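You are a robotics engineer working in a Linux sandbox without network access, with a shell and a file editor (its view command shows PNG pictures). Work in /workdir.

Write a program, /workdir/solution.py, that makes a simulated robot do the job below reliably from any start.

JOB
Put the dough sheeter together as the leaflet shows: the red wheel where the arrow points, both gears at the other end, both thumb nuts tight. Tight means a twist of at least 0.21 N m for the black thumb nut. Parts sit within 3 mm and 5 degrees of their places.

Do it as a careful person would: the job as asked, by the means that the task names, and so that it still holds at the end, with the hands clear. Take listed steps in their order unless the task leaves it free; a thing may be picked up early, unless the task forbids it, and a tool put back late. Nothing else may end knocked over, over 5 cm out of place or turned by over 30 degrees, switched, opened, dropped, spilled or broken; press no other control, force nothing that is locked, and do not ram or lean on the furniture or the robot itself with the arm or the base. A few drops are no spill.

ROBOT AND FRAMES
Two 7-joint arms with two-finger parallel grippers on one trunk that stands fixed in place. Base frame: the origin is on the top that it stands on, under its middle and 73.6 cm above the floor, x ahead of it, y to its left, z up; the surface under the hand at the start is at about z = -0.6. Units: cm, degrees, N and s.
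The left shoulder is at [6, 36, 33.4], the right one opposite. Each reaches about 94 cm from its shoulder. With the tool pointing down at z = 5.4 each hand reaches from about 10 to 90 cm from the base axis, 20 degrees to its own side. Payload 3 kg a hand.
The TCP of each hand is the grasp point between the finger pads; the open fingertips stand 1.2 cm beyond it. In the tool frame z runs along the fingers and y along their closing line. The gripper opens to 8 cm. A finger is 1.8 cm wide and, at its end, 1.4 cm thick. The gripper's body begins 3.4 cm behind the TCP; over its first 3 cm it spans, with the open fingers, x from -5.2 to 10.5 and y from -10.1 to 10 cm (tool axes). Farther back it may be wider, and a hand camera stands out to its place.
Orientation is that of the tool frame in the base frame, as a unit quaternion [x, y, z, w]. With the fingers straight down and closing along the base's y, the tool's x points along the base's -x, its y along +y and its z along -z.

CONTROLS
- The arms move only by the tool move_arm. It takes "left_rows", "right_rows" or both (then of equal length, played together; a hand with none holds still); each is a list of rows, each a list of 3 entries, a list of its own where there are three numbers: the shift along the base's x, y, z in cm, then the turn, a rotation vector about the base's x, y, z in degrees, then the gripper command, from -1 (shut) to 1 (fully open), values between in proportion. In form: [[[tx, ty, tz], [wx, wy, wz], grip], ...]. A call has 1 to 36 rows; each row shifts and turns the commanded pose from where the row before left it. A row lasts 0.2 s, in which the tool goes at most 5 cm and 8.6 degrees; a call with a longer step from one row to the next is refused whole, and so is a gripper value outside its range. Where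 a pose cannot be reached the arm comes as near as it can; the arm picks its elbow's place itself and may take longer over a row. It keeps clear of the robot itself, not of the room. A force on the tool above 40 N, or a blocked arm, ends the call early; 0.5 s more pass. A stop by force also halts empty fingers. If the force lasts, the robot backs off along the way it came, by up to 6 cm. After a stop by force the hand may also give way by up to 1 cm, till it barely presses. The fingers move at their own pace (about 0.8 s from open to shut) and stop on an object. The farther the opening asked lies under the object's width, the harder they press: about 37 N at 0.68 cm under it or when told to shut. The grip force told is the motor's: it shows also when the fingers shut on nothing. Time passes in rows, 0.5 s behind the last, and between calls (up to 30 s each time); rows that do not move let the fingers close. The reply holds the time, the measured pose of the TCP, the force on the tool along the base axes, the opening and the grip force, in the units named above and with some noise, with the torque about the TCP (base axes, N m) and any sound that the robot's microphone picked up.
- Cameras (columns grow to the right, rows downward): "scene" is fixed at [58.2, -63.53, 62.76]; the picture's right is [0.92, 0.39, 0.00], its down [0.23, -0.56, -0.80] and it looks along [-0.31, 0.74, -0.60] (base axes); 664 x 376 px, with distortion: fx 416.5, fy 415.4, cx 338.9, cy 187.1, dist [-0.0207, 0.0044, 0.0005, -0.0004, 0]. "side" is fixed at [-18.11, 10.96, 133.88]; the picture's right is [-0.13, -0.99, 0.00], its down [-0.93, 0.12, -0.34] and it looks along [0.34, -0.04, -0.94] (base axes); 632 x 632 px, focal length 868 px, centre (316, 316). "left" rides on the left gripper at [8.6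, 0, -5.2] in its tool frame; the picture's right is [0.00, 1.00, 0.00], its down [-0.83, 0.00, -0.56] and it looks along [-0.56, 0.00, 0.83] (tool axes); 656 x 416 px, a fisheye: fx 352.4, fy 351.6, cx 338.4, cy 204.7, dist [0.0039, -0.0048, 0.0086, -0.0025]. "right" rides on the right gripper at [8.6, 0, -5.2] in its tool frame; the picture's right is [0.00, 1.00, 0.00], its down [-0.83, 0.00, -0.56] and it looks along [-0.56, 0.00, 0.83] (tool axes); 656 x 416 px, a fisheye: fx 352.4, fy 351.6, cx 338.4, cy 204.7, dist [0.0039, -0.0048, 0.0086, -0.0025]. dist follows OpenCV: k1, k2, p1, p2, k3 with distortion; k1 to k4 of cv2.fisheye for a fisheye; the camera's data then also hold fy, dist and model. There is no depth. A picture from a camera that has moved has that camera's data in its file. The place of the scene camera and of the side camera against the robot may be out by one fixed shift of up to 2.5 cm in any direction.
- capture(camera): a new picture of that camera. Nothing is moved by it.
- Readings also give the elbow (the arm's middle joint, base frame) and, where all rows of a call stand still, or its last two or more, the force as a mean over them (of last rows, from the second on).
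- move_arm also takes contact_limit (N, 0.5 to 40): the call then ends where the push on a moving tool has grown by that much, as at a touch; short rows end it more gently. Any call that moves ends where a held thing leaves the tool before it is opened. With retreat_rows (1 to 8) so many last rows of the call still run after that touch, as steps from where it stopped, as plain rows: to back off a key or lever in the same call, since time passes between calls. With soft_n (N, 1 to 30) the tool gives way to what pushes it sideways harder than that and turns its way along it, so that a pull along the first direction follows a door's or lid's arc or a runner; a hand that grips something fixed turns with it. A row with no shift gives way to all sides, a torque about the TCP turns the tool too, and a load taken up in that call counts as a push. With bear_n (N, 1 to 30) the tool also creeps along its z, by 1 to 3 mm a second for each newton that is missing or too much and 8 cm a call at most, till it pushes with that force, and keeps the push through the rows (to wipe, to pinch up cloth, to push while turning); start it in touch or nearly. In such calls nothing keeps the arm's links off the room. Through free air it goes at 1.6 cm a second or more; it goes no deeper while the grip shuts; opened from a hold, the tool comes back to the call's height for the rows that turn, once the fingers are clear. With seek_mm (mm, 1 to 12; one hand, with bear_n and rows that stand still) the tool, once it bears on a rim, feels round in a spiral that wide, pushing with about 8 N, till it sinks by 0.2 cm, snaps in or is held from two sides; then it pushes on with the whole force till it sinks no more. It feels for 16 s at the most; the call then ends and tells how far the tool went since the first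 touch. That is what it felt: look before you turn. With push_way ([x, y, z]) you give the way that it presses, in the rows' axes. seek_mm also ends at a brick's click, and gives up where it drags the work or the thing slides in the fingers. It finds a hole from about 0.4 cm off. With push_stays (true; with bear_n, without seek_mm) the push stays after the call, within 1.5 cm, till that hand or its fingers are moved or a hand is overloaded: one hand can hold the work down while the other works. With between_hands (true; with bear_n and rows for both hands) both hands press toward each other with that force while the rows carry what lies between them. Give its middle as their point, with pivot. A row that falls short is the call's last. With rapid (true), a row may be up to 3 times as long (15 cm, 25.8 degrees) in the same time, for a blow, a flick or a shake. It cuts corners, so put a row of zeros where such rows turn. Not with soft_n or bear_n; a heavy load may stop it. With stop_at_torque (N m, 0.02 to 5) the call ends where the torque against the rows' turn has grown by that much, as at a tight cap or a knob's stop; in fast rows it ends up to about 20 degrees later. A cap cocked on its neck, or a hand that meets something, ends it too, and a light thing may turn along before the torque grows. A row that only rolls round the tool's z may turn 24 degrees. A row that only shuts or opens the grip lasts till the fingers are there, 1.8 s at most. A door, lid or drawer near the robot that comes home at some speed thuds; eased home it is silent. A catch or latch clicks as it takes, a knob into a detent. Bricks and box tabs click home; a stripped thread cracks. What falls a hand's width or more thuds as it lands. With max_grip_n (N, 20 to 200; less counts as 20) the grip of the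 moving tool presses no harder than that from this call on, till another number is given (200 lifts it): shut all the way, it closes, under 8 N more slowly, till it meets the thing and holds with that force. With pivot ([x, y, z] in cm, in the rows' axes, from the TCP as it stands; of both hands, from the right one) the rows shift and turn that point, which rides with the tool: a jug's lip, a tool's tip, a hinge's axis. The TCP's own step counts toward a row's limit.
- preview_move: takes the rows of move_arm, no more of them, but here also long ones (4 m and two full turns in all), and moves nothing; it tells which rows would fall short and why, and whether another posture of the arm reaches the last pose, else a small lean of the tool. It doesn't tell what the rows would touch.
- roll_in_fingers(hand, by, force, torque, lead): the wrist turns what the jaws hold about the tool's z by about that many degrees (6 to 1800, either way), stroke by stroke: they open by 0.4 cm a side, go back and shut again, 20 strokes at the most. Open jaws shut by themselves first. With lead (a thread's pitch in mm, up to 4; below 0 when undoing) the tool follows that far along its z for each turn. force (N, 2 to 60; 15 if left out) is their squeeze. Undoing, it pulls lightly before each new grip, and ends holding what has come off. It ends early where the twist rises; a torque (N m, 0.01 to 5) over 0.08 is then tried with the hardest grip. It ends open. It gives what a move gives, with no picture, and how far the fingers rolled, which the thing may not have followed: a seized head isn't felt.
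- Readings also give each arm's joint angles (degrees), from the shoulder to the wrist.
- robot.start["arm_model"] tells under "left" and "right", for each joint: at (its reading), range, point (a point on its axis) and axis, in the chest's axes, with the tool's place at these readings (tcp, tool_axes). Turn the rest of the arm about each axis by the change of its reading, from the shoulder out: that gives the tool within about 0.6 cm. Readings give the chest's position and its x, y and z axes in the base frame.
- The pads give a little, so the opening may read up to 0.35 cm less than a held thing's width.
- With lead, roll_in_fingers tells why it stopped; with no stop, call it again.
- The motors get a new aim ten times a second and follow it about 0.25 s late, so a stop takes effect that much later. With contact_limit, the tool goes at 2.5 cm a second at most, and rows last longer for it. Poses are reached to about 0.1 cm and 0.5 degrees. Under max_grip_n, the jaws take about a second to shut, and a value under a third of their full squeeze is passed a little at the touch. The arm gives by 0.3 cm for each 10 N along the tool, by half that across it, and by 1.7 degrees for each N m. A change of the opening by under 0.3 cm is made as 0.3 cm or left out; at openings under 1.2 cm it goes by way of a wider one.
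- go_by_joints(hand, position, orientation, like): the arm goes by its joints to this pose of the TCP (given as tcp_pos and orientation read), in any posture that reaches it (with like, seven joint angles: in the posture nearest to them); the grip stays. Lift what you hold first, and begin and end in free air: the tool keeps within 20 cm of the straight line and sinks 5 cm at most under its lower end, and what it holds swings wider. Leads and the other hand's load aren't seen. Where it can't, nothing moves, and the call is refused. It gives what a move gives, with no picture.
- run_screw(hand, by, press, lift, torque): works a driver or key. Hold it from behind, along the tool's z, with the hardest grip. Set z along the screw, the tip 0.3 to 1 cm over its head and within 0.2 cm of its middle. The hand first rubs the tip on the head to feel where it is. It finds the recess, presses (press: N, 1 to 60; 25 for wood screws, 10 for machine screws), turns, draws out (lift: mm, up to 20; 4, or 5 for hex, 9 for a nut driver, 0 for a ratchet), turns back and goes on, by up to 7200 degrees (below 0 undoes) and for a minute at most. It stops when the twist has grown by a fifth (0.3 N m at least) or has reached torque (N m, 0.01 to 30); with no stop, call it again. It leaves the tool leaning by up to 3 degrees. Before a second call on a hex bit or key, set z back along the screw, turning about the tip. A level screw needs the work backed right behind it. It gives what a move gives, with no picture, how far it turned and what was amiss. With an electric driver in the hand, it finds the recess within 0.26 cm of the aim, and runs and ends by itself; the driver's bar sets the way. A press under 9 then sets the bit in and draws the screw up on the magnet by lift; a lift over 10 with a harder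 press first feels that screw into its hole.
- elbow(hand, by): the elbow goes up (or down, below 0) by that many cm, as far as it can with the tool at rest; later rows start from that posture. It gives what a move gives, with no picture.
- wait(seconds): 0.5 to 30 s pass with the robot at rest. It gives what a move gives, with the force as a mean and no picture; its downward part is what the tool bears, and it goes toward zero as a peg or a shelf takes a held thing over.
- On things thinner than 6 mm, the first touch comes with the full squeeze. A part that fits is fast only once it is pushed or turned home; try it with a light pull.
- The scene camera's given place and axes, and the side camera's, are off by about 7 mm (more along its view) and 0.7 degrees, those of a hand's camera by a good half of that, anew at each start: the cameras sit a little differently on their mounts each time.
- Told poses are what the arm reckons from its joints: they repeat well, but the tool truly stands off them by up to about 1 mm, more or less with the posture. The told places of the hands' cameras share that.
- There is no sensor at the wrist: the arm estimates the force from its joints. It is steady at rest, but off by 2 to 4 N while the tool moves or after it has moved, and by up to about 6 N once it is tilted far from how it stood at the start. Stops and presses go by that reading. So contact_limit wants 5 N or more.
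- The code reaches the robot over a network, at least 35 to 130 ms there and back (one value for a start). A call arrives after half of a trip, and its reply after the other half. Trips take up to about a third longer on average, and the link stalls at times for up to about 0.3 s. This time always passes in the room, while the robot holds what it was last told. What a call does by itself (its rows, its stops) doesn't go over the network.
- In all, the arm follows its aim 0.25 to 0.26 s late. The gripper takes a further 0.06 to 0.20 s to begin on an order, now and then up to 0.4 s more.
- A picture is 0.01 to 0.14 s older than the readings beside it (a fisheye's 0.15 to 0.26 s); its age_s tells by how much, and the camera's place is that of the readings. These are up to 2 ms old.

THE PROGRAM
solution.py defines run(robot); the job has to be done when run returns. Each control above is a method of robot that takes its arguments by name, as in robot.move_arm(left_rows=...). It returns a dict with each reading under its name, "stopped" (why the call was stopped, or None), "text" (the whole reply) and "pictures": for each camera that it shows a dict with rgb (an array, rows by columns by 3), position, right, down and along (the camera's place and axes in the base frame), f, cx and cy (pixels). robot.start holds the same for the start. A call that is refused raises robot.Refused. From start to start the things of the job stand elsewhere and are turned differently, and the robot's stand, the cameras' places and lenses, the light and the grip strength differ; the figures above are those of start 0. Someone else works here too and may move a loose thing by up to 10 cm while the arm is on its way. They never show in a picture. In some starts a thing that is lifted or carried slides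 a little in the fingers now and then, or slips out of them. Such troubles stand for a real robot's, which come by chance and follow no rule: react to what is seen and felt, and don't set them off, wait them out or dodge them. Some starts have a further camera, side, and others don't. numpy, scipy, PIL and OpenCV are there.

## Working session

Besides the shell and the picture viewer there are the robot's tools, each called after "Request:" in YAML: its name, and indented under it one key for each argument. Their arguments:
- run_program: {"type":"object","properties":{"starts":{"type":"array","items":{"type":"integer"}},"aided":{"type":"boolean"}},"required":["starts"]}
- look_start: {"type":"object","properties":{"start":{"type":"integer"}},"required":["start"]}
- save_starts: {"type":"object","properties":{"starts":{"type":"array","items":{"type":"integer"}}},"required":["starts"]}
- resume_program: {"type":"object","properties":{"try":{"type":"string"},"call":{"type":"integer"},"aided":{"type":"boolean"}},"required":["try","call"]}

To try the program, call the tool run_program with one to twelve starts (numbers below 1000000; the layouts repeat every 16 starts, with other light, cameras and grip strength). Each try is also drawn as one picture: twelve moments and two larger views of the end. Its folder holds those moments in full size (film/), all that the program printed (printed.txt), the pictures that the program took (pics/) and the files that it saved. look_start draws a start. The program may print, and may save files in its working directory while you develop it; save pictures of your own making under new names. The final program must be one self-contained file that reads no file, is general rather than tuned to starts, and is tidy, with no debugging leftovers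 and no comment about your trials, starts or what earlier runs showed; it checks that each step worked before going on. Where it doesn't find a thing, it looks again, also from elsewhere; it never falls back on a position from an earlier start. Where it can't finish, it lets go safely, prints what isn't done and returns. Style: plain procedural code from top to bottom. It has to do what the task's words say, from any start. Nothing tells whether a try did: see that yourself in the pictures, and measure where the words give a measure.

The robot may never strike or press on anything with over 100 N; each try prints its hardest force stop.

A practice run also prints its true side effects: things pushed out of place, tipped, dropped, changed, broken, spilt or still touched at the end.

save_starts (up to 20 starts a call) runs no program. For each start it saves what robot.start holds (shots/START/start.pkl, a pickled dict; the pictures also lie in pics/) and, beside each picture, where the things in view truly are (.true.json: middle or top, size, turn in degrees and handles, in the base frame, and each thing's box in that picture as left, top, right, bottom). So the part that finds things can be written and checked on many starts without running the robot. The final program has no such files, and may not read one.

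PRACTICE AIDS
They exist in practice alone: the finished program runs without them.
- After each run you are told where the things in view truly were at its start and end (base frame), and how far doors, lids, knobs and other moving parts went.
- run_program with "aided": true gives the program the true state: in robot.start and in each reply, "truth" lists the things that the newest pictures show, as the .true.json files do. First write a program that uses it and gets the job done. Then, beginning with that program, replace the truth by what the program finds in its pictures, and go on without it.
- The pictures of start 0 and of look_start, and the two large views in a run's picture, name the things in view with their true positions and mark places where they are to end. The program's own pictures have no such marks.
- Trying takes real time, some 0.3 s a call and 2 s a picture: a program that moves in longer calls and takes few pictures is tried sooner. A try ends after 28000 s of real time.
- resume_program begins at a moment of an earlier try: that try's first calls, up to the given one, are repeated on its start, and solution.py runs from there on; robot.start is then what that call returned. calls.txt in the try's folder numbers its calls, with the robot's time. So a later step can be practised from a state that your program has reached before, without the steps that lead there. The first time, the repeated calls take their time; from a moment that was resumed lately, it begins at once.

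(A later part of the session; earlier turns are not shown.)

```bash
cd /workdir && cat src/i_sight.py src/k_run.py dbg.py
```

```text
# ---------------------------------------------------------------- close looks

SIDES = np.array([turn(Z, bearing) @ turn(Y, lean)[:, 2] for lean in (12, 34, 50) for bearing in range(0, 360, 30)])
# Where a hand's camera looks from and at to see its half of the table.
SURVEY = [((42, 14, 42), (30, 6, 0)), ((24, 12, 42), (36, 2, 0)), ((22, 22, 42), (13, 16, 0)),
          ((28, 38, 42), (26, 46, 0)), ((44, 38, 42), (48, 46, 0)), ((44, 22, 42), (56, 24, 0))]


def size_of(thing):
    return np.linalg.norm(model_points(thing['model']), axis=1).max() * thing['scale']


def look_at(job, hand, thing, earlier, span):
    """A picture of a thing from a side that shows it well and differs from the earlier views, or None."""
    scene, points = surroundings(job, hand), thinned(thing_points(thing), size_of(thing) / 2)
    middle = (points.min(0) + points.max(0)) / 2
    eyes, here = middle + span * SIDES, tool_now(job, hand) @ job['mounts'][hand]
    cost = 0.4 * np.linalg.norm(eyes - here[:3, 3], axis=1) + 60 * np.abs(SIDES[:, 2] - 0.83)
    for view in earlier:
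        cost += 90 * np.maximum(0, 1.05 - np.linalg.norm(SIDES - unit(camera_of(job, view)[:3, 3] - middle), axis=1))
    others = [other for other in lying_things(job, [thing]) if distance(other['pose'], pose(middle)) < span + size_of(other)]
    for index, eye in enumerate(eyes):
        backs = [(other, inverse(other['pose'])) for other in others]
        cost[index] += 120 * np.mean(np.any([np.zeros(len(points))] + [
            hidden(other['model']['solids'], apply(back, eye) / other['scale'], apply(back, points + 0.4 * Z) / other['scale'])
            for other, back in backs], 0))
    for steepest, count in ((25, 4), (50, 14), (70, len(eyes))):
        for eye in eyes[np.argsort(cost)[:count]]:
            view = look_from(job, hand, eye, middle, scene, steepest)
            if view:
                return view
    return None


def look_round(job, hand, thing, count, span, earlier=()):
    """The earlier views of a thing and so many more."""
    take_turn(job, hand)
    views = list(earlier)
    for _ in range(count):
        views += filter(None, [look_at(job, hand, thing, views, span)])
    return views


def survey(job, spread=0):
    """Pictures of the whole table from both hands."""
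    views = []
    for hand, side in (('right', -1), ('left', 1)):
        take_turn(job, hand)
        scene = surroundings(job, hand)
        for eye, target in SURVEY:
            eye = np.multiply(eye, (1, side, 1)) + job['chance'].uniform(-spread, spread, 3)
            views += filter(None, [look_from(job, hand, eye, np.multiply(target, (1, side, 1)), scene)])
    return views


def level_out(thing):
    """Turns a roller's z upwards, and takes a part that lies all but flat to lie flat."""
    axes = thing['pose'][:3, :3]
    upright = max([a * axis for axis in axes.T for a in SIGNS], key=lambda way: way[2])
    if 'roller' in thing['kind']:
        across = unit(np.cross(Z, axes[:, 0]))
        axes = np.c_[axes[:, 0], across, np.cross(axes[:, 0], across)]
    elif np.radians(slant(upright)) * size_of(thing) < 0.12:
        axes = turn(np.cross(upright, Z) + 1e-9, slant(upright)) @ axes
    thing['pose'] = pose(thing['pose'][:3, 3], axes)


def forget(job, thing):
    job['things'] = [other for other in job['things'] if other is not thing]


def loose_parts(job, kind=None):
    return [thing for thing in lying_things(job) if thing['kind'] in KINDS and not thing['placed']
            and kind in (None, thing['kind'])]


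def search_region(job):
    return on_table(job, 1) & (GRID[..., 0] > -3) & ~footprint(job['leaflet'], 1)


def missing(job, kind):
    return KINDS[kind]['count'] - sum(thing['kind'] == kind for thing in job['things'])


def add_parts(job, views, kind, region, least=0.25, lift=0):
    """Takes up the missing parts of a kind that the views show in a region."""
    found = candidates(job, views, kind, region, missing(job, kind), lift) if missing(job, kind) else []
    for thing in found:
        thing['worth'] -= 0.1 * sum(np.linalg.norm(place - thing['pose'][:3, 3]) < 1.5 for place in job['vain'])
        debug('candidate', kind, thing['pose'][:3, 3], round(thing['worth'], 2), round(slant(thing['pose'][:3, 2])))
    for thing in sorted(found, key=lambda thing: -thing['worth'])[:missing(job, kind)]:
        if thing['worth'] > least:
            level_out(thing)
            job['things'].append(thing)


def look_for(job, kind, place=None):
    """Looks for missing parts: round a place where one was, all over the table, and on the frame."""
    views, wanted, sure = [], missing(job, kind) - 1, 0.9 * KINDS[kind]['sure']
    if place is not None:
        spot = make_thing('spot', pose((*place[:2], table_height(job) + 2)), 1.0, MODELS['block'])
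        views += look_round(job, hands_for(job, place)[0], spot, 4, 34)
        add_parts(job, views, kind, search_region(job) & (np.linalg.norm(GRID - place[:2], axis=-1) < 22), sure)
    if missing(job, kind) > wanted:
        views += survey(job, 4)
        add_parts(job, views, kind, search_region(job), sure)
    if missing(job, kind) > wanted:
        near = [view for hand in HANDS for view in look_round(job, hand, job['frame'], 4, 25)]
        for lift in (0, 1, 4.5, 6, 7.5, 10, 11.5, 13, 14.5):
            add_parts(job, near, kind, footprint(job['frame'], 1), sure, lift)
        add_parts(job, views + near, kind, search_region(job), 0.2)


def find_again(job, thing):
    forget(job, thing)
    look_for(job, thing['kind'], thing['pose'][:3, 3])


def inspect(job, thing):
    """Pins a part down from nearby, and sees that its neighbours have not moved; tells whether the part is there."""
    hand, span = hands_for(job, thing['pose'][:3, 3])[0], 21 + size_of(thing) / 2
    views = look_round(job, hand, thing, 2, span) or look_round(job, OTHER[hand], thing, 2, span)
    facts, start = KINDS[thing['kind']], thing['pose']
    poses = [pose(start[:3, 3], axes @ start[:3, :3]) for axes in spun([np.eye(3)], range(-6, 7, 3))]
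    worth = pin_down(job, views, thing, poses, (1, 1, 1), 2) if views else 0
    if views and (worth < facts['sure'] + 0.1 or size_of(thing) < 3):
        views = look_round(job, views[0]['hand'], thing, int(worth < facts['sure']), span, views)
        poses = [thing['pose']] + [pose(start[:3, 3], turn(Z, heading(start[:3, 0])) @ axes) for axes in facts['attitudes']]
        worth = pin_down(job, views, thing, poses, (1, 1, 1), 5)
    level_out(thing)
    debug('inspect', thing['kind'], [view['name'] for view in views], round(worth, 2), thing['pose'][:3, 3], thing['pose'][:3, 3] - start[:3, 3], thing['pose'][2, :3])
    thing['worth'] = worth
    if worth < 0.7 * facts['sure']:
        job['vain'].append(start[:3, 3])
        return False
    for other in neighbours(job, thing, 16):
        match = colour_match(job, views, other, other['pose'])
        debug('  neighbour', other['kind'], other['pose'][:2, 3], match and round(match, 2))
        if match is not None and match < 0.15 and fit_thing(job, views, other, other['pose'], (0.3, 0.3, 0.3, 3, 3, 3))[1] < 0.33:
            find_again(job, other)
    return True


def seated(job, hand, thing):
    """Looks whether a part sits at its place. If not, it counts as a loose part where it is seen."""
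    goal, views = thing['pose'], []

    def off(at):
        return np.linalg.norm(thing_points(thing, at) - thing_points(thing, goal), axis=1).max()

    for _ in range(2):
        views = look_round(job, hand, thing, 2, 20, views)
        at, share = fit_thing(job, views, thing, goal, (0.15, 0.15, 0.4, 2, 2, 2))
        debug('seated', [view['name'] for view in views], round(share, 2), at[:3, 3] - goal[:3, 3], round(off(at), 2))
        if share > 0.42 and off(at) < 0.3:
            break
    else:
        poses = [pose(goal[:3, 3] + 1.5 * Z, axes @ goal[:3, :3]) for axes in leanings((0, 6, 12), 8)]
        for guess in best_poses(job, views, thing, poses, (0.5, 0.5, 1.75), 4):
            other, other_share = fit_thing(job, views, thing, guess)
            at, share = max((at, share), (other, other_share - 0.06), key=lambda fit: fit[1])
        debug('seated?', round(share, 2), at[:3, 3] - goal[:3, 3], round(off(at), 2))
    thing['placed'] = share > 0.3 and off(at) < 0.45
    if not thing['placed']:
        thing['pose'] = at
    return thing['placed']


def read_arrow(job, views):
    """How many more views show the red arrow on the frame's base pointing along the frame's x than against it."""
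    frame, votes = job['frame'], 0
    spots = np.stack(np.meshgrid(np.arange(-2.2, 2.21, 0.05), np.arange(-0.9, 0.91, 0.05)), -1)
    x, y = np.moveaxis(np.abs(spots[6:-6, 6:-6]), -1, 0)
    arrow = np.where(spots[6:-6, 6:-6, 0] < 0.45, y < 0.17, y < 0.45 * (1.6 - x) / 1.15).astype(np.float32)
    for side in SIGNS:
        points = np.dstack([spots + (0, side * 7.45), np.full(spots.shape[:2], BASE_TOP + 0.05)])
        for view in views:
            seen = inverse(camera_of(job, view)) @ frame['pose']
            if not hidden(frame['model']['solids'], inverse(seen)[:3, 3] / frame['scale'], points[18, ::8]).any():
                red = sample(tints(view['rgb'])[..., 0], project(view['lens'], apply(seen, points * frame['scale'])))
                back, ahead = (cv2.matchTemplate(red, arrow[:, ::a].copy(), cv2.TM_CCOEFF_NORMED).max() for a in SIGNS)
                debug('arrow', side, round(back, 2), round(ahead, 2))
                votes += ramp(max(back, ahead), 0.6, 0.75) * np.clip((ahead - back) / 0.08, -1, 1)
    return votes


# ---------------------------------------------------------------- the job

def begin(robot):
    """All that the program keeps track of. Till the room is seen, its bounds are drawn close."""
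    job = {'robot': robot, 'reply': robot.start, 'things': [], 'held': None, 'chance': np.random.default_rng(0),
           'arms': {hand: make_arm(robot.start, hand) for hand in HANDS}, 'grip': dict.fromkeys(HANDS, 1.0),
           'hand points': group_points(HAND_BODY, 2.2), 'robot points': group_points(ROBOT_FIXED + KEEP_CLEAR, 1.0),
           'body gauge': make_gauge(HAND_BODY, (-6.3, 0, -20.1), (12.1, 11.6, -2.2)),
           'finger gauge': make_gauge([(pose(), finger_solids(0)[3:])], (-2.2, -1.2, -4.5), (2.3, 3.8, 2.4)),
           'bounds': np.array([[0, 0, -1, -28], [1, 0, 0, 66], [0, 1, 0, 52], [0, -1, 0, 52.0]]),
           'views': [], 'white': {}, 'wood': {}, 'tried': [], 'vain': [], 'busy': None}
    job['aim'] = {hand: tool_now(job, hand) for hand in HANDS}
    job['told mounts'] = {hand: inverse(job['aim'][hand]) @ make_view(robot.start['pictures'][hand], hand, pose(), 8)['tool']
                          for hand in HANDS}
    job['mounts'] = dict(job['told mounts'])
    return job


def learn_the_room(job):
    """Finds the frame, the walls and the leaflet, and how the cameras sit on the hands."""
    for spread in (0, 4, 4):
        job['views'] += survey(job, spread)
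        for hand in HANDS:
            set_white(job, hand)
        if find_frame(job):
            break
        job['things'] = []
    else:
        raise RuntimeError('the frame was not found')
    wood = from_above(job, job['views'], ['wood'], table_height(job), job['things'])['wood']
    find_walls(job, wood)
    find_leaflet(job, wood)
    job['leaflet'] = job['things'][-1]
    near = [view for hand in HANDS for view in look_round(job, hand, job['frame'], 4, 27)]
    calibrate(job, near + best_views(job, job['views'], job['frame'], 4), (8, 5, 4, 3, 2, 2))
    debug('near', job['frame']['pose'][:3, 3], heading(job['frame']['pose'][:3, 0]), job['frame']['scale'], [(inverse(job['told mounts'][h]) @ job['mounts'][h])[:3, 3] for h in HANDS])
    job['views'] += near
    job['grips'] = {kind: make_grips(job, kind) for kind in KINDS}


def take_stock(job):
    """Finds all the parts, and goes nearer to those that are in doubt."""
    for kind in KINDS:
        add_parts(job, job['views'], kind, search_region(job))
    find_stands(job)
    for kind in list(KINDS) * 2:
        for thing in loose_parts(job, kind):
            if thing['worth'] < 0.8 * KINDS[kind]['sure'] and not inspect(job, thing):
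                forget(job, thing)
        if missing(job, kind):
            look_for(job, kind)


def follow_the_arrow(job):
    """Turns the frame's x to where the arrow points."""
    views = job.pop('views')[-8:]
    for hand in HANDS * 2:
        if abs(read_arrow(job, views)) > 2.5:
            break
        views += look_round(job, hand, job['frame'], 3, 23)
    if read_arrow(job, views) < 0:
        job['frame']['pose'] = job['frame']['pose'] @ pose(axes=turn(Z, 180))


def look_over(job):
    """A last look at the whole machine; a part that has left its place counts as loose again."""
    views = [view for hand in HANDS for view in look_round(job, hand, job['frame'], 3, 27)]
    for thing in job['things']:
        if thing['placed']:
            at, share = fit_thing(job, views, thing, thing['pose'], (0.15, 0.15, 0.4, 2, 2, 2))
            debug('last look', thing['kind'], round(share, 2), at[:3, 3] - thing['pose'][:3, 3], colour_match(job, views, thing, at))
            if share < 0.38 or distance(at, thing['pose']) > 0.3:
                seated(job, hands_for(job, at[:3, 3])[0], thing)


def withdraw(job):
    """Lays down what is still held, and takes both hands clear."""
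    try:
        if job['held']:
            lay_down(job)
    except (RuntimeError, InterruptedError):
        hand = job['held']['hand']
        job['held'], opening = None, job['held']['opening']
        creep(job, hand, shifted(job['aim'][hand], Z * (table_height(job) + 1.5 - job['aim'][hand][2, 3])), 10)
        set_opening(job, hand, loosened(opening))
        rise(job, hand, 10)
    for hand in HANDS:
        park(job, hand)


def run(robot):
    job = begin(robot)
    try:
        learn_the_room(job)
        take_stock(job)
        follow_the_arrow(job)
        clear_the_frame(job)
        for step in STEPS:
            fit_part(job, *step)
        look_over(job)
        for step in STEPS[-2:]:
            fit_part(job, *step)
    except (RuntimeError, robot.Refused) as trouble:
        print('Stopped: %s.' % trouble)
    withdraw(job)
    undone = [name for kind, name, place in STEPS if not is_fitted(job, kind, place)]
    print('Not done: %s.' % ', '.join(undone) if undone else 'The dough sheeter is put together.')


import resource as _resource, sys as _sys, pickle as _pickle, time as _time, os as _os
np.set_printoptions(precision=2, suppress=True, linewidth=200)
_T0 = _time.time()
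RESUME = None
_LAST = {}


def debug(*words):
    with open('log.txt', 'a') as out:
        print('[%4.0f %4.0f]' % (_time.time() - _T0, _time.process_time()), *words, file=out)


def keep_view(job, view, picture):
    job['count'] = job.get('count', 0) + 1
    view['name'] = 'v%03d' % job['count']
    small = dict(picture)
    small['rgb'] = cv2.imencode('.png', picture['rgb'])[1]
    _pickle.dump((small, view['hand'], job['told mounts'][view['hand']], view['opening'], job['reply']['clock'],
                  {h: joints_now(job, h) for h in HANDS}), open(view['name'] + '.pkl', 'wb'))
    _pickle.dump(_state(job), open('s' + view['name'][1:] + '.pkl', 'wb'))


def _state(job):
    state = {k: v for k, v in job.items() if k not in ('robot', 'views', 'frame views', 'body gauge', 'finger gauge', 'grips', 'reply', 'hand points', 'robot points')}
    state['reply'] = {k: v for k, v in job['reply'].items() if k != 'pictures'}
    return state


def checkpoint(job):
    job['mark'] = job.get('mark', 0) + 1
    job['reply'] = job['robot'].wait(seconds=0.5)
    debug('== checkpoint', job['mark'], 'step', sum(t['placed'] for t in job['things']), 'clock', job['reply']['clock'], 'MB', _resource.getrusage(0).ru_maxrss // 1024)
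    _pickle.dump(_state(job), open('c%02d.pkl' % job['mark'], 'wb'))


_begin, _learn, _stock, _arrow, _clear = begin, learn_the_room, take_stock, follow_the_arrow, clear_the_frame


def begin(robot):
    if RESUME is None:
        return _begin(robot)
    job = {'tried': [], 'vain': [], 'done': 0, **_pickle.loads(RESUME)}
    for thing in job['things']:
        thing.setdefault('tries', 0)
        if thing['kind'] in MODELS:
            thing['model'] = MODELS[thing['kind']]
    if 'step' in job:
        job['done'] = job.pop('step')
    job.update({'robot': robot, 'views': [], 'hand points': group_points(HAND_BODY, 2.2), 'robot points': group_points(ROBOT_FIXED + KEEP_CLEAR, 1.0),
                'body gauge': make_gauge(HAND_BODY, (-6.3, 0, -20.1), (12.1, 11.6, -2.2)),
                'finger gauge': make_gauge([(pose(), finger_solids(0)[3:])], (-2.2, -1.2, -4.5), (2.3, 3.8, 2.4))})
    job['grips'] = {kind: make_grips(job, kind) for kind in KINDS}
    return job


def learn_the_room(job):
    RESUME or _learn(job)


def take_stock(job):
    RESUME or _stock(job)


def follow_the_arrow(job):
    RESUME or _arrow(job)


def clear_the_frame(job):
    any(t['placed'] for t in job['things']) or _clear(job)


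def debug_move(job, hand, through, aim):
    if not through:
        now, r = tool_now(job, hand), job['reply']
        debug('  !', _sys._getframe(3).f_code.co_name, _sys._getframe(2).f_code.co_name, hand, (r['stopped'] or 'short')[:110], now[:3, 3], 'off', now[:3, 3] - aim[:3, 3], round(angle_between(now, aim), 1), 'F', r[hand + '_wrist_force'], 'w', r[hand + '_gripper_width'])
    for line in job['reply']['text'].split('\n'):
        if 'sound' in line or 'heard' in line or 'thud' in line or 'crack' in line:
            debug('  sound:', line[:150])


_run = run


def run(robot):
    _run(robot)
    robot.capture(camera='scene')


def debug_route(job, hand, goal, route):
    if not route:
        debug('no route', hand, joints_now(job, hand), goal)
```

```bash
cd /workdir && cat src/j_work.py
```

```text
# ---------------------------------------------------------------- taking and laying down

TOUCH = 7


def creep(job, hand, target, limit=TOUCH):
    """Goes to a pose, the last of the way slowly, and stops at a touch; tells whether it got there."""
    way = target[:3, 3] - job['aim'][hand][:3, 3]
    if np.linalg.norm(way) > 3.5 and not glide(job, hand, shifted(target, -2 * unit(way)), step=0.5, contact_limit=limit):
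        return False
    return glide(job, hand, target, step=0.2, contact_limit=limit)


def rise(job, hand, height):
    return glide(job, hand, shifted(job['aim'][hand], Z * height), step=0.7)


def still_there(job, hand, thing):
    """Corrects a part's pose by a picture from where the hand is; tells whether the part shows there."""
    view = take_view(job, hand)
    at, share = fit_thing(job, [view], thing, thing['pose'], (0.3, 0.3, 0.01, 0.1, 0.1, 2), (9, 6, 4, 2))
    match = colour_match(job, [view], thing, at)
    debug('still there', view['name'], round(share, 2), match and round(match, 2), at[:3, 3] - thing['pose'][:3, 3], round(angle_between(at, thing['pose']), 1))
    if match is None:
        return True
    if share + 0.1 * match < max(0.3, 0.47 - 0.03 * thing['tries']) or distance(at, thing['pose']) > 0.7:
        return False
    thing['pose'] = at
    return True


def find_seat(job, view, spread):
    """Corrects how the held part sits in the hand, and searches wider if it has slid."""
    held = job['held']
    thing, pads = held['thing'], view['tool'] @ pose((0, 0, 0.4))
    start = view['tool'] @ held['seat']
    at, share = fit_thing(job, [view], thing, start, spread, (10, 6, 4, 3, 2), pads)
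    if share < 0.8 * held['share']:
        debug('seat doubtful', round(share, 2))
        for pitch in (0, -4, 4, -9, 9, -16, 16, -25, 25):
            for slide in ((0, 0), (0, 0.4), (0.4, 0), (-0.4, 0), (0, 0.9)):
                guess = pads @ nudge(np.array([slide[0], 0, slide[1], 0, pitch, 0.0])) @ inverse(pads) @ start
                trial = fit_thing(job, [view], thing, guess, (0.3, 0.1, 0.3, 1, 5, 1), (16, 10, 6, 4, 3, 2), pads)
                at, share = max((at, share), (trial[0], trial[1] - 0.04), key=lambda fit: fit[1])
            if share > 0.85 * held['share']:
                break
    debug('seat', view['name'], round(share, 2), (inverse(pads) @ at @ inverse(start) @ pads)[:3, 3], rotation_vector((inverse(pads) @ at @ inverse(start) @ pads)[:3, :3]))
    if share > 0.25:
        held['seat'], held['share'], thing['pose'] = inverse(view['tool']) @ at, share, at


def take(job, thing, plan):
    """Picks a part up; tells whether the hand now holds it in free air."""
    hand, grip = plan['hand'], inverse(thing['pose']) @ plan['tool']
    take_turn(job, hand)
    job['busy'], back = hand, pose((0, 0, -plan['back']))
    job['tried'].append((plan['tool'], 4))
    if not travel(job, hand, plan['joints'], surroundings(job, hand)):
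        job['tried'].append((plan['tool'], 16))
        return False
    set_opening(job, hand, plan['opening'])
    if not still_there(job, hand, thing):
        return False
    there = creep(job, hand, shifted(thing['pose'] @ grip @ back, 3 * Z)) and still_there(job, hand, thing)
    lying = thing['pose']
    for station in [shifted(lying @ grip @ back, 3 * Z), lying @ grip @ back] + [lying @ grip] * (plan['back'] > 0):
        there = there and creep(job, hand, station)
    off = inverse(tool_now(job, hand)) @ lying @ grip
    debug('take', hand, there, off[:3, 3])
    if there:
        set_opening(job, hand, 0)
        debug('closed', opening_now(job, hand), round(plan['grip']['width'], 2), job['reply'][hand + '_wrist_force'], job['reply'][hand + '_grasp_force'])
        if abs(opening_now(job, hand) - plan['grip']['width']) < (0.3 if plan['grip']['exact'] else 0.9):
            seat = nudge(np.r_[off[:3, 3] * (1, 0, 1) - Y * plan.get('aside', 0), rotation_vector(off[:3, :3]) * Y]) @ inverse(grip)
            job['held'] = {'hand': hand, 'thing': thing, 'seat': seat, 'opening': opening_now(job, hand), 'share': 0.45,
                           'origin': {**plan, 'at': lying, 'tool': lying @ grip}}
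            if creep(job, hand, shifted(job['aim'][hand], Z), 30) and rise(job, hand, plan['height'] - 1):
                debug('lifted', opening_now(job, hand), job['reply'][hand + '_wrist_force'], job['reply'][hand + '_moment'])
                find_seat(job, take_view(job, hand), (0.05, 0.1, 0.05, 0.5, 1, 0.5) if plan['grip']['exact'] else (0.3, 0.3, 0.3, 8, 8, 8))
                return True
            creep(job, hand, lying @ grip, 15)
            job['held'], thing['pose'] = None, lying
        set_opening(job, hand, plan['opening'])
    job['tried'].append((plan['tool'], 16))
    out = job['aim'][hand] @ back
    glide(job, hand, out, shifted(out, Z * max(1, plan['tool'][2, 3] + plan['height'] - out[2, 3])), step=0.5, contact_limit=25)
    return False


def drag(job, thing, plan):
    """Presses a fingertip lightly on a part and draws the part along."""
    hand, grip = plan['hand'], inverse(thing['pose']) @ plan['tool']
    take_turn(job, hand)
    job['tried'].append((plan['tool'], 6))
    if not travel(job, hand, plan['joints'], surroundings(job, hand)):
        return
    set_opening(job, hand, 8)
    if creep(job, hand, shifted(plan['tool'], 3 * Z)) and still_there(job, hand, thing):
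        tool = thing['pose'] @ grip
        creep(job, hand, shifted(tool, -0.5 * Z))
        debug('drag touch', tool_now(job, hand)[:3, 3] - tool[:3, 3], job['reply'][hand + '_wrist_force'], take_view(job, hand)['name'])
        if job['aim'][hand][2, 3] < tool[2, 3] + 0.4:
            glide(job, hand, shifted(job['aim'][hand], -0.2 * Z), step=0.1)
            debug('drag pressed', tool_now(job, hand)[:3, 3] - tool[:3, 3], job['reply'][hand + '_wrist_force'])
            glide(job, hand, shifted(job['aim'][hand], plan['drag']), step=0.2, contact_limit=14)
            debug('dragged', tool_now(job, hand)[:3, 3] - tool[:3, 3], job['reply'][hand + '_wrist_force'], take_view(job, hand)['name'])
            thing['pose'] = shifted(thing['pose'], (tool_now(job, hand)[:3, 3] - tool[:3, 3]) * (1, 1, 0))
    rise(job, hand, plan['tool'][2, 3] + plan['height'] - job['aim'][hand][2, 3])


def let_go(job, height):
    held, job['held'] = job['held'], None
    set_opening(job, held['hand'], loosened(held['opening']))
    rise(job, held['hand'], height)


def lay_down(job):
    """Lays the held part on a free spot of the table, or else back where it was."""
    held = job['held']
    hand, thing = held['hand'], held['thing']
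    scene = surroundings(job, hand)
    for plan in (plan_laying_down(job, hand, scene, thing, held['seat'], held['opening']), held['origin']):
        if plan and travel(job, hand, plan['joints'], scene):
            for limit in (8, 12):
                if job['aim'][hand][2, 3] > plan['tool'][2, 3] + 0.25:
                    creep(job, hand, shifted(plan['tool'], -0.3 * Z), limit)
            debug('laid', plan['at'][:3, 3], tool_now(job, hand)[:3, 3] - plan['tool'][:3, 3])
            let_go(job, plan['height'])
            thing['pose'] = plan['at']
            return
    raise RuntimeError('there is no place to lay the ' + thing['kind'] + ' down')


# ---------------------------------------------------------------- fitting

# How far over its place a part first meets the frame; rollers and blocks meet the top of the slots.
ENTRIES = {'bridge': STUD_TOP - UPRIGHT_TOP, 'nut': STUD_TOP - UPRIGHT_TOP - BRIDGE_THICKNESS, 'plate': PIN_TOP - PIN_POST_TOP}


def sight_in(job, local):
    """From a picture of the held part over the frame, the tool's pose that puts the part at a pose in the frame."""
    view, frame = take_view(job, job['held']['hand']), job['frame']
    find_seat(job, view, (0.03, 0.05, 0.03, 0.3, 0.5, 0.3))
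    about = frame['pose'] @ pose(local[:3, 3])
    at, share = fit_thing(job, [view], frame, frame['pose'], (0.2, 0.2, 0.03, 0.05, 0.05, 0.5), (6, 4, 3, 2), about)
    debug('frame', view['name'], round(share, 2), (inverse(about) @ at @ pose(local[:3, 3]))[:3, 3], rotation_vector((inverse(about) @ at)[:3, :3]))
    return (at if share > 0.25 else frame['pose']) @ local @ inverse(job['held']['seat'])


def steady(job, hand, target):
    """Brings the tool to a pose, making up for the sag of the arm and the stick of its joints."""
    creep(job, hand, target, 10)
    for _ in range(3):
        now = tool_now(job, hand)
        off = np.r_[target[:3, 3] - now[:3, 3], rotation_vector(target[:3, :3] @ now[:3, :3].T)]
        if job['reply']['stopped'] or np.linalg.norm(off * (1, 1, 0.3, 0.05, 0.05, 0.15)) < 0.045:
            break
        aim = job['aim'][hand]
        glide(job, hand, pose(aim[:3, 3] + 0.6 * off[:3], nudge(0.6 * off)[:3, :3] @ aim[:3, :3]))


def push_home(job, tool, short):
    """Lowers the held part till the tool is nearly at a pose, a little aside if it catches; tells whether it went in."""
    hand = job['held']['hand']
    start = job['aim'][hand]
    depth = tool_now(job, hand)[2, 3] - tool[2, 3] - (short or -0.2)
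    for aside in [(0, 0), (0, 0.12), (0, -0.12), (0.12, 0), (-0.12, 0)]:
        over = shifted(start, job['frame']['pose'][:3, :2] @ aside)
        glide(job, hand, over, step=0.5)
        glide(job, hand, shifted(over, -Z * depth), step=0.2, contact_limit=12)
        debug('push', aside, tool_now(job, hand)[:3, 3] - tool[:3, 3], job['reply'][hand + '_wrist_force'], job['reply'][hand + '_moment'], take_view(job, hand)['name'])
        if tool_now(job, hand)[2, 3] - tool[2, 3] < short + 0.25:
            return True
        glide(job, hand, over, step=0.5)
    return False


def put_in(job, goal):
    """Takes the held part to its place and lets it go there; tells whether it went in."""
    held = job['held']
    hand, thing = held['hand'], held['thing']
    scene = surroundings(job, hand)
    for _, tool, short in ways_in(job, scene, thing, goal, [held['seat']], held['opening'])[0][:6]:
        height = free_height(scene, tool, scene['cover'], 3)
        joints = posture_over(job, hand, scene, tool, height)
        if joints is not None and travel(job, hand, joints, scene):
            break
    else:
        return False
    local = inverse(job['frame']['pose']) @ tool @ held['seat']
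    entry = ENTRIES.get(thing['kind'], UPRIGHT_TOP + 1.1 - local[2, 3] / thing['scale']) * thing['scale']
    debug('put in', thing['kind'], 'height', height, 'entry', round(entry, 2), 'short', short, 'tilt', round(slant(-tool[:3, 2])), joints)
    for _ in range(2):
        creep(job, hand, shifted(sight_in(job, local), Z * (entry + 0.5)), 10)
        tool = sight_in(job, local)
        steady(job, hand, shifted(tool, Z * (entry + 0.5)))
        if start_thread(job, goal, entry) if thing['kind'] == 'nut' else push_home(job, tool, short):
            break
        rise(job, hand, tool[2, 3] + height - job['aim'][hand][2, 3])
    else:
        return False
    if thing['kind'] == 'nut':
        run_down(job, goal)
        rise(job, hand, height + 2)
    else:
        let_go(job, height - short)
    thing['pose'] = job['frame']['pose'] @ local
    return True


# ---------------------------------------------------------------- the thumb nuts

PITCH_MM, TIGHT, SNUG = 1.25, 0.21, 0.36


def wrist_roll(job, hand):
    """How far the wrist is turned clockwise from the middle of its range."""
    arm = job['arms'][hand]
    return (joints_now(job, hand)[6] - arm['range'][6].mean()) * np.sign(arm['axis'][6] @ arm['tool'][:3, 2])


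def bear_down(job, degrees, **options):
    """Pushes the held nut down lightly while turning it clockwise about its own axis."""
    held = job['held']
    hand, count = held['hand'], max(2, int(np.ceil(abs(degrees) / 8)))
    rows = [[[0, 0, 0], [0, 0, -degrees / count], -1]] * count
    if degrees:
        options['pivot'] = (held['thing']['pose'][:3, 3] - tool_now(job, hand)[:3, 3]).tolist()
    take_reply(job, hand, job['robot'].move_arm(**{hand + '_rows': rows}, bear_n=6, **options))
    debug('bear', round(degrees), held['thing']['pose'][:3, 3], job['reply'][hand + '_wrist_force'], job['reply'][hand + '_moment'], job['reply']['stopped'])


def start_thread(job, goal, entry):
    """Sets the held nut on its stud and gives it a first turn; tells whether it has sunk on to the thread."""
    hand, thing = job['held']['hand'], job['held']['thing']
    glide(job, hand, shifted(job['aim'][hand], -1.2 * Z), step=0.1, contact_limit=6)
    debug('touch', thing['pose'][:3, 3] - goal[:3, 3])
    for seeking in (False, True):
        if seeking:
            bear_down(job, 0, seek_mm=3)
        if wrist_roll(job, hand) > -80:
            bear_down(job, -95 - wrist_roll(job, hand))
        bear_down(job, 200)
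        if thing['pose'][2, 3] < goal[2, 3] + entry - 0.3:
            return True
    return False


def tighten(job, hand):
    """Twists the nut between the fingers a little at a time; gives the twist that it bore."""
    opening, roll, twists = opening_now(job, hand), wrist_roll(job, hand), []
    glide(job, hand, job['aim'][hand] @ pose(axes=turn(Z, np.clip(roll, -120, 80) - roll - 4)))
    glide(job, hand, job['aim'][hand] @ pose(axes=turn(Z, 4)), job['aim'][hand] @ pose(axes=turn(Z, 6)))
    idle = job['reply'][hand + '_moment'][2]
    set_opening(job, hand, 0)
    while len(twists) < 24 and sum(twist > SNUG for twist in twists) < 3:
        glide(job, hand, job['aim'][hand] @ pose(axes=turn(Z, 2)))
        twists.append(job['reply'][hand + '_moment'][2] - idle)
    debug('twists', idle, np.array(twists))
    set_opening(job, hand, opening)
    return sorted(twists)[-3]


def ease_arm(job, hand, place):
    """The elbow wanders while the wrist makes its strokes; if it has gone far, takes a new posture over the nut."""
    scene, joints = surroundings(job, hand), joints_now(job, hand)
    if abs(joints[2]) > 45 or arm_room(job, hand, joints[None], scene, with_hand=False)[0] < 3:
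        rise(job, hand, place[2] + 5 - job['aim'][hand][2, 3])
        targets = [pose(place + 5 * Z, axes) for axes in spun([DOWN], range(0, 360, 45))]
        any(travel(job, hand, joints, scene) for joints, _ in clear_postures(job, hand, targets, scene, 1.0))


def run_down(job, goal):
    """Screws the nut that the hand has started down on to the bridge, and tightens it."""
    held, job['held'] = job['held'], None
    hand, thing = held['hand'], held['thing']
    over = thing['pose'][2, 3] - goal[2, 3]
    for _ in range(9):
        set_opening(job, hand, held['opening'] + 1)
        place = goal[:3, 3] + Z * (max(over, 0) + 1.0)
        ease_arm(job, hand, place)
        steady(job, hand, pose(place, turn(Z, heading(-job['aim'][hand][:3, 0])) @ DOWN))
        take_reply(job, hand, job['robot'].roll_in_fingers(hand=hand, by=720, force=15, torque=SNUG, lead=PITCH_MM))
        job['grip'][hand] = opening_now(job, hand) / 4 - 1
        over = max(0, over - job['reply']['fingers rolled'] / 360 * PITCH_MM / 10)
        stopped, view = job['reply']['stopped'], take_view(job, hand)
        at, share = fit_thing(job, [view], thing, shifted(goal, Z * over), (0.05, 0.05, 0.3, 0.3, 0.3, 0.01), (12, 8, 5, 3, 2))
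        debug('rolled', job['reply']['fingers rolled'], stopped, view['name'], round(over, 2), round(share, 2), at[:3, 3] - goal[:3, 3], joints_now(job, hand))
        if share > 0.3:
            over = at[2, 3] - goal[2, 3]
        if over < (0.25 if stopped else 0.02) and tighten(job, hand) > TIGHT + 0.06:
            return
    rise(job, hand, 6)
    raise RuntimeError('a thumb nut does not come tight')


# ---------------------------------------------------------------- the steps

def goal_of(job, place):
    return job['frame']['pose'] @ pose(np.multiply(place, job['frame']['scale']))


def is_fitted(job, kind, place):
    return any(thing['placed'] and thing['kind'] == kind and distance(thing['pose'], goal_of(job, place)) < 1
               for thing in job['things'])


def find_dropped(job, goal):
    """After a slip: frees the hand and looks where the part has come to lie."""
    held, job['held'] = job['held'], None
    hand, thing = held['hand'], held['thing']
    print('The', thing['kind'], 'slipped out of the fingers; looking for it.')
    set_opening(job, hand, loosened(held['opening']))
    rise(job, hand, max(2, 24 + table_height(job) - job['aim'][hand][2, 3]))
    if goal is not None and np.linalg.norm(thing['pose'][:2, 3] - goal[:2, 3]) < 1 and thing['kind'] != 'nut':
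        thing['pose'] = min((goal @ pose(axes=symmetry) for symmetry in SYMMETRIES[thing['kind']]),
                            key=lambda at: angle_between(at, thing['pose']))
        if seated(job, hand, thing):
            return
    find_again(job, thing)


def handle(job, thing, goal=None):
    """One attempt to fit a part; with no goal, or no grip that serves, to lay it on a better spot."""
    thing['tries'] += 1
    if not inspect(job, thing):
        return find_again(job, thing)
    for neighbour in burdens(job, thing):
        if neighbour['tries'] <= thing['tries']:
            return handle(job, neighbour)
    plan = (goal is not None and plan_fitting(job, thing, goal)) or plan_shifting(job, thing)
    if not plan:
        plan = plan_dragging(job, thing)
        if plan:
            return drag(job, thing, plan)
        for neighbour in blockers(job, thing):
            if neighbour['tries'] <= thing['tries']:
                return handle(job, neighbour)
        return debug('no plan', thing['kind'])
    debug('plan', thing['kind'], plan['hand'], 'exact' if 'ways' in plan['grip'] else 'shift', round(plan['cost'], 1), 'tilt', round(slant(-plan['tool'][:3, 2])), plan['grip']['tool'][:3, 3], round(plan['opening'], 1), plan['height'], plan['back'])
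    try:
        if take(job, thing, plan):
            if 'ways' in plan['grip'] and put_in(job, goal):
                seated(job, plan['hand'], thing)
            else:
                lay_down(job)
    except InterruptedError:
        find_dropped(job, goal)


def fit_part(job, kind, name, place):
    """One step of the leaflet."""
    goal = goal_of(job, place)
    for _ in range(14):
        if is_fitted(job, kind, place):
            return
        checkpoint(job)
        if not loose_parts(job, kind):
            look_for(job, kind)
        if not loose_parts(job, kind):
            raise RuntimeError('the ' + name + ' was not found')
        thing = min(loose_parts(job, kind), key=lambda part: 15 * part['tries'] + 40 * len(burdens(job, part))
                    + distance(part['pose'], goal))
        handle(job, thing, goal)
    if not is_fitted(job, kind, place):
        raise RuntimeError('the ' + name + ' could not be fitted')


def clear_the_frame(job):
    """Moves the parts away that lie on the frame's base or that the rollers would lock in."""
    for _ in range(24):
        checkpoint(job)
        crowding = [thing for thing in loose_parts(job) if crowds_the_frame(job, thing) and thing['tries'] < 9]
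        debug('crowding', [(thing['kind'], thing['pose'][:3, 3]) for thing in crowding])
        if not crowding:
            return
        handle(job, min(crowding, key=lambda thing: thing['tries']))
```

```bash
cd /workdir && cp -r src src_ctx7 && ls runs | tail -15 && ls runs/021_start13 | head -30 && cat t34.py && cat off.py && cat kin.py && cat ed.py && cat rs.py && cat sv.py && cat lg.sh
```

```text
020_start15
020_start4
020_start7
020_start8
020_start9
021_start0
021_start1
021_start11
021_start13
021_start14
021_start15
021_start2
021_start3
021_start4
021_start7
c01.pkl
c02.pkl
c03.pkl
c04.pkl
c05.pkl
c06.pkl
c07.pkl
c08.pkl
c09.pkl
c10.pkl
c11.pkl
c12.pkl
c13.pkl
c14.pkl
c15.pkl
c16.pkl
c17.pkl
c18.pkl
c19.pkl
c20.pkl
c21.pkl
c22.pkl
c23.pkl
c24.pkl
c25.pkl
c26.pkl
c27.pkl
c28.pkl
calls.txt
film
exec(open('/workdir/off.py').read())
job=fulljob('runs/021_start13/c16.pkl'); thing=loose_parts(job)[0]
print(job['arms']['left']['range'].T, job['bounds'])
for hand in HANDS:
    scene=planning_scene(job,hand,[thing]); arm=job['arms'][hand]; n=0
    for way in ways_to_take(job,scene,thing,job['grips']['plate']):
        tool=way['tool']; out=[]
        for h in (0,7.5):
            J,_=postures(arm,[shifted(tool,Z*h)])
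            if len(J):
                r=np.minimum(arm_room(job,hand,J,scene,False),limit_room(arm,J)/3); out.append((len(J),r.max().round(1),J[r.argmax()].round(0)))
            else: out.append(None)
        n+=1
        if any(out): print(hand,round(slant(-tool[:3,2])),tool[:3,3],tool[:3,2],len(ways_to_rest(job,thing,inverse(way['grip']['tool']),way['grip']['width'])),out)
    print(hand,n)
"""Offline helpers: exec all of src, load saved views."""
import glob,os,sys,time,pickle
exec(''.join(open(f).read() for f in sorted(glob.glob('/workdir/src/*.py'))))
np.set_printoptions(precision=2,suppress=True,linewidth=200)
from tr import truth
def debug(*w): print(*w)
def keep_view(job,view,p): view['name']='x'
def load_view(f):
    small,hand,mount,opening,clock,joints=pickle.load(open(f,'rb')); p=dict(small); p['rgb']=cv2.imdecode(p['rgb'],1)
    v=make_view(p,hand,mount,opening); v['name']=os.path.basename(f)[:-4]; v['told']=mount; v['joints']=joints; v['clock']=clock; return v
def load_run(d): return [load_view(f) for f in sorted(glob.glob(d+'/v*.pkl'))]
def survey(s): return load_run('/workdir/runs/%03d_start%d'%(7 if s<12 else 8,s))
def offjob(views):
    m={v['hand']:v['told'] for v in views}
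    return {'views':views,'mounts':dict(m),'told mounts':m,'things':[],'held':None}
def bgr(rgb,gamma=0.8): return (255*(np.clip(rgb[:,:,::-1],0,255)/255.)**gamma).astype(np.uint8)
def grid(ims,cols,out,scale=1):
    ims=[i if i.ndim==3 else cv2.cvtColor(i,cv2.COLOR_GRAY2BGR) for i in ims]
    while len(ims)%cols: ims.append(ims[0]*0)
    M=np.vstack([np.hstack(ims[k:k+cols]) for k in range(0,len(ims),cols)])
    if scale!=1: M=cv2.resize(M,None,fx=scale,fy=scale,interpolation=cv2.INTER_AREA if scale<1 else cv2.INTER_CUBIC)
    cv2.imwrite(out,M)
def label(im,t):
    im=np.ascontiguousarray(im); cv2.putText(im,str(t),(3,14),0,0.5,(0,255,255),1); return im
def overlay(job,view,things,sc=1,crop=None,colour=(255,0,255),focus=0):
    im=cv2.resize(bgr(view['rgb'],0.7),None,fx=sc,fy=sc,interpolation=cv2.INTER_CUBIC); back=inverse(camera_of(job,view))
    for t in things:
        e=visible_edges(view,t['model'],back@t['pose'],t['scale'],[])
        for p in e['pixels']: cv2.circle(im,tuple(np.round((p+0.5)*sc-0.5).astype(int)),1 if sc>1.5 else 0,colour,-1)
    if crop:
        c=project(view['lens'],apply(back,things[focus]['pose'][:3,3]))*sc
        im=cv2.getRectSubPix(im,crop,tuple(map(float,np.round(np.clip(c,-500,4000)))))
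    return label(im,view.get('name',''))
def roomjob(s):
    V=survey(s); job=offjob(V); job.update(pickle.load(open('/workdir/rooms.pkl','rb'))[s]); return job
def mosaic(job,V,h,things,cell=0.125,box=(0,70,-55,65)):
    G=np.stack(np.meshgrid(np.arange(box[0],box[1],cell),np.arange(box[2],box[3],cell),indexing='ij'),-1)
    cells=np.dstack([G,np.full(G.shape[:2],h)]); tot=0; W=1e-9
    for v in V:
        p=apply(inverse(camera_of(job,v)),cells); span=np.linalg.norm(p,axis=-1); px=project(v['lens'],p)
        w=sample(clear_pixels(job,v,things),px)*((camera_of(job,v)[2,3]-h)/span)**12*(40/span)**2
        im=sample(v['rgb'],px).astype(np.float32); tot=tot+im*w[...,None]; W=W+w
    return (tot/W[...,None])[::-1,::-1]
NAMES={'wheel roller':'wheel roller','plain roller':'plain roller','bridge':'green bridge','plate':'white feed plate','block':'brass block','nut':'black thumb nut'}
def centre_of(t):
    p=model_points(t['model']); c=(p.min(0)+p.max(0))/2
    if t['kind']=='wheel roller': c[0]=(12.3-9.55)/2
    return apply(t['pose'],c*t['scale'])
def versus(t,T):
    c=centre_of(t); m=min([x for x in T if x['name']==NAMES[t['kind']]],key=lambda x:np.linalg.norm(c-x['centre']))
    per={'wheel roller':360,'plain roller':360}.get(t['kind'],180)
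    dy=(heading(t['pose'][:3,0])-m['yaw']+per/2)%per-per/2
    tilt=np.degrees(np.arccos(np.clip(t['pose'][2,2],-1,1))) if 'roller' not in t['kind'] else np.degrees(np.arcsin(t['pose'][2,0]))
    return c-m['centre'],(0 if t['kind']=='nut' else dy),tilt,m['tilt']
def fresh(t):
    if t['kind'] in MODELS: t['model']=MODELS[t['kind']]
    elif t['model']['solids'].shape[1]==8: t['model']=model(np.c_[t['model']['solids'],np.zeros(len(t['model']['solids']))],t['model']['spacing'])
def fulljob(f):
    job=pickle.load(open(f,'rb'))
    for t in job['things']: fresh(t)
    job.update({'views': [], 'hand points': group_points(HAND_BODY, 2.2), 'robot points': group_points(ROBOT_FIXED + KEEP_CLEAR, 1.0),
                'body gauge': make_gauge(HAND_BODY, (-6.3, 0, -20.1), (12.1, 11.6, -2.2)),
                'finger gauge': make_gauge([(pose(), finger_solids(0)[3:])], (-2.2, -1.2, -4.5), (2.3, 3.8, 2.4))})
    job['grips'] = {kind: make_grips(job, kind) for kind in KINDS}
    return job
def debug_move(*a): pass
def debug_route(*a): pass
"""kin.py checkpoint...: runs the planning of the whole job with a kinematic stand-in."""
exec(open('/workdir/off.py').read())
class Fake:
    class Refused(Exception): pass
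    def __init__(s,job):
        s.job=job; s.q={h:joints_now(job,h) for h in HANDS}; s.w={h:8. for h in HANDS}; s.calls=0; s.width=2
    def reply(s):
        r={'stopped':None,'clock':0,'text':''}; s.calls+=1
        for h in s.q:
            T=tool_at(s.job['arms'][h],s.q[h]); r[h+'_tcp_pos']=T[:3,3]; r[h+'_orientation']=Rotation.from_matrix(T[:3,:3]).as_quat(); r[h+'_joint angles']=s.q[h].copy(); r[h+'_gripper_width']=s.w[h]
            r[h+'_wrist_force']=r[h+'_moment']=r[h+'_grasp_force']=0
        return r
    def go_by_joints(s,hand,position,orientation,like): s.q[hand]=np.array(like); return s.reply()
    def move_arm(s,**k):
        hand='left' if 'left_rows' in k else 'right'; aim=s.job['aim'][hand]
        for sh,sw,g in k[hand+'_rows']:
            aim=pose(aim[:3,3]+sh,nudge(np.r_[sh,sw])[:3,:3]@aim[:3,:3])
        s.q[hand]=solve_joints(s.job['arms'][hand],[s.q[hand]],aim,20)[0][0]; s.w[hand]=(g+1)*4 if g>-1 else s.width
        return s.reply()
VERB='-v' in sys.argv; LOG=[]
def debug(*w):
    if w[0] in('plan','no plan','laid','put in','dragging','no route','fail'): LOG.append(w)
    if VERB and w[0] in('plan','no plan','laid','put in','no route','fail','route'): print('%5.1f'%time.process_time(),*w)
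def debug_route(job,hand,goal,route):
    if not route: debug('no route',hand,joints_now(job,hand),goal,sys._getframe(2).f_code.co_name)
    elif len(route)>4: debug('route',len(route))
def checkpoint(job): pass
def take_view(job,hand): return {'name':'x','tool':tool_now(job,hand),'hand':hand}
def inspect(job,thing):
    hand,span=hands_for(job,thing['pose'][:3,3])[0],21+size_of(thing)/2
    if len(look_round(job,hand,thing,2,span) or look_round(job,OTHER[hand],thing,2,span))<2: debug('fail','look')
    return True
def still_there(*a): return True
def find_seat(job,view,spread):
    if spread[0]>0.04: job['held']['seat']=nudge(job['chance'].normal(0,1,6)*(0.07,0.03,0.12,0.3,0.5,0.3))@job['held']['seat']
def sight_in(job,local): return job['frame']['pose']@local@inverse(job['held']['seat'])
def seated(job,hand,thing):
    if len(look_round(job,hand,thing,2,20))<2: debug('fail','seatlook')
    thing['placed']=True; return True
def start_thread(*a): return True
def run_down(job,goal): job['held']=None
_take,_put=take,put_in
def take(job,thing,plan):
    job['robot'].width=plan['grip']['width']; ok=_take(job,thing,plan); ok or debug('fail','take'); return ok
def put_in(job,goal):
    ok=_put(job,goal); ok or debug('fail','put'); return ok
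def simulate(job):
    job['robot']=Fake(job); job.setdefault('vain',[]); job.setdefault('tried',[]); LOG.clear(); t0=time.process_time()
    for t in job['things']: t.setdefault('tries',0)
    try:
        any(t['placed'] for t in job['things']) or clear_the_frame(job)
        for step in STEPS: fit_part(job,*step)
        res='OK'
    except RuntimeError as e: res=str(e)
    return '%s %.0fs plans %d noroute %d %s laid %s'%(res,time.process_time()-t0,sum(w[0]=='plan' for w in LOG),sum(w[0]=='no route' for w in LOG),[w[1] for w in LOG if w[0] in('fail','no plan')],[tuple(w[1][:2].round().astype(int).tolist()) for w in LOG if w[0]=='laid'])
if __name__=='__main__':
    for f in sys.argv[1:]:
        if f[0]!='-': print(f,simulate(fulljob(f)),flush=True)
import sys
def sub(f,a,b):
    p='/workdir/src/'+f if not f.startswith('/') else f; s=open(p).read()
    assert s.count(a)==1,(f,s.count(a),a[:60]); open(p,'w').write(s.replace(a,b))
def func(f,name,new):
    """replaces a top-level function"""
    import re
    p='/workdir/src/'+f; s=open(p).read()
    m=re.search(r'^def %s\(.*?(?=\n\n\n|\Z)'%name,s,re.S|re.M); assert m,name
    tail='\n' if m.end()==len(s) else ''
    if new.strip(): s=s[:m.start()]+new.strip('\n')+tail+s[m.end():]
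    else: s=s[:m.start()]+s[m.end()+3:]
    open(p,'w').write(s)
"""rs.py run mark [extra.py]: builds solution.py to resume at a checkpoint; prints the call number."""
import sys,pickle,glob,base64,zlib,subprocess,re
r=sys.argv[1]; d=glob.glob('/workdir/runs/%s*'%r)[0]
j=pickle.load(open('%s/c%02d.pkl'%(d,int(sys.argv[2])),'rb'))
for t in j['things']: t['model']={k:v for k,v in t['model'].items() if k in('solids','spacing')}
for t in j['things']:
    import numpy as np
    if t['model']['solids'].shape[1]==8: t['model']['solids']=np.c_[t['model']['solids'],np.zeros(len(t['model']['solids']))]
clock=j['reply']['clock']
calls=[l.split() for l in open(d+'/calls.txt') if re.match(r'\d+ [\d.]+ s wait',l)]
c=min(calls,key=lambda c:abs(float(c[1])-clock))
open('/workdir/v/resume.py','w').write('\n\nimport base64 as _b, zlib as _z\nRESUME = _z.decompress(_b.b64decode(%r))\n'%base64.b64encode(zlib.compress(pickle.dumps(j))))
subprocess.run(['/workdir/build.sh','v/resume.py']+sys.argv[3:])
print('try',d.split('/')[-1],'call',c[0],'clock',clock,c[1])
"""sv.py run view... : overlays of the job's things on saved views"""
exec(open('/workdir/off.py').read())
def state(d,n):
    job=pickle.load(open('%s/s%03d.pkl'%(d,n),'rb'))
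    for t in job['things']:
        fresh(t)
    return job
def rundir(r): return glob.glob('/workdir/runs/%s*'%r)[0] if '_' not in r else '/workdir/runs/'+r
if __name__=='__main__':
    d=rundir(sys.argv[1]); ims=[]; plain='-p' in sys.argv
    for n in [int(a) for a in sys.argv[2:] if a[0]!='-']:
        v=load_view('%s/v%03d.pkl'%(d,n)); job=state(d,n)
        ims.append(overlay(job,v,[] if plain else [t for t in job['things'] if t['kind'] in KINDS]))
    grid(ims,2 if len(ims)<7 else 3,'/workdir/v/a.png')
#!/bin/bash
# lg.sh run [pattern]: short log
sed 's/stopped in row//; s/the force on the tool changed by as much as was asked; the commanded pose now[^[]*/CL /; s/; the commanded pose is now the measured one//' /workdir/runs/$1/log.txt | grep -vE "  neighbour" | awk '{k=$0; sub(/^\[[^]]*\] */,"",k); split(k,w," "); n=(w[1]==p)?n+1:1; p=w[1]; if(!(p=="cramped" && n>2)) print}' | grep -E "${2:-.}" | cut -c1-${3:-200}
```

Request:
look_start:
  start: 13

```text
clock: 0.0
left_tcp_pos: [50.95, 43.72, 29.96]
left_orientation: [0.003, 1.0, 0.001, 0.0]
left_wrist_force: [0.0, 0.0, 0.0]
left_moment: [0.0, 0.0, 0.0]
left_gripper_width: 8.0
left_grasp_force: 0.1
left_joint angles: [-10.4, -13.5, 0.6, 138.7, 0.1, 54.8, -10.0]
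left_elbow: [6.69, 36.01, 66.07]
right_tcp_pos: [48.51, -1.88, 31.87]
right_orientation: [0.0, 1.0, 0.0, 0.0]
right_wrist_force: [0.0, 0.0, 0.0]
right_moment: [0.0, 0.0, 0.0]
right_gripper_width: 8.0
right_grasp_force: 0.0
right_joint angles: [33.8, 0.3, 4.9, 120.2, 0.0, 59.4, 38.8]
right_elbow: [12.6, -30.7, 65.01]
chest position: [-0.01, 0.01, 33.39]
chest axes: [[1.0, -0.0002, 0.0], [0.0002, 1.0, 0.0], [0.0, 0.0, 1.0]]
pictures: runs/022_start13/pics/000_scene.png, runs/022_start13/pics/000_right.png, runs/022_start13/pics/000_left.png, runs/022_start13/pics/000_side.png
```

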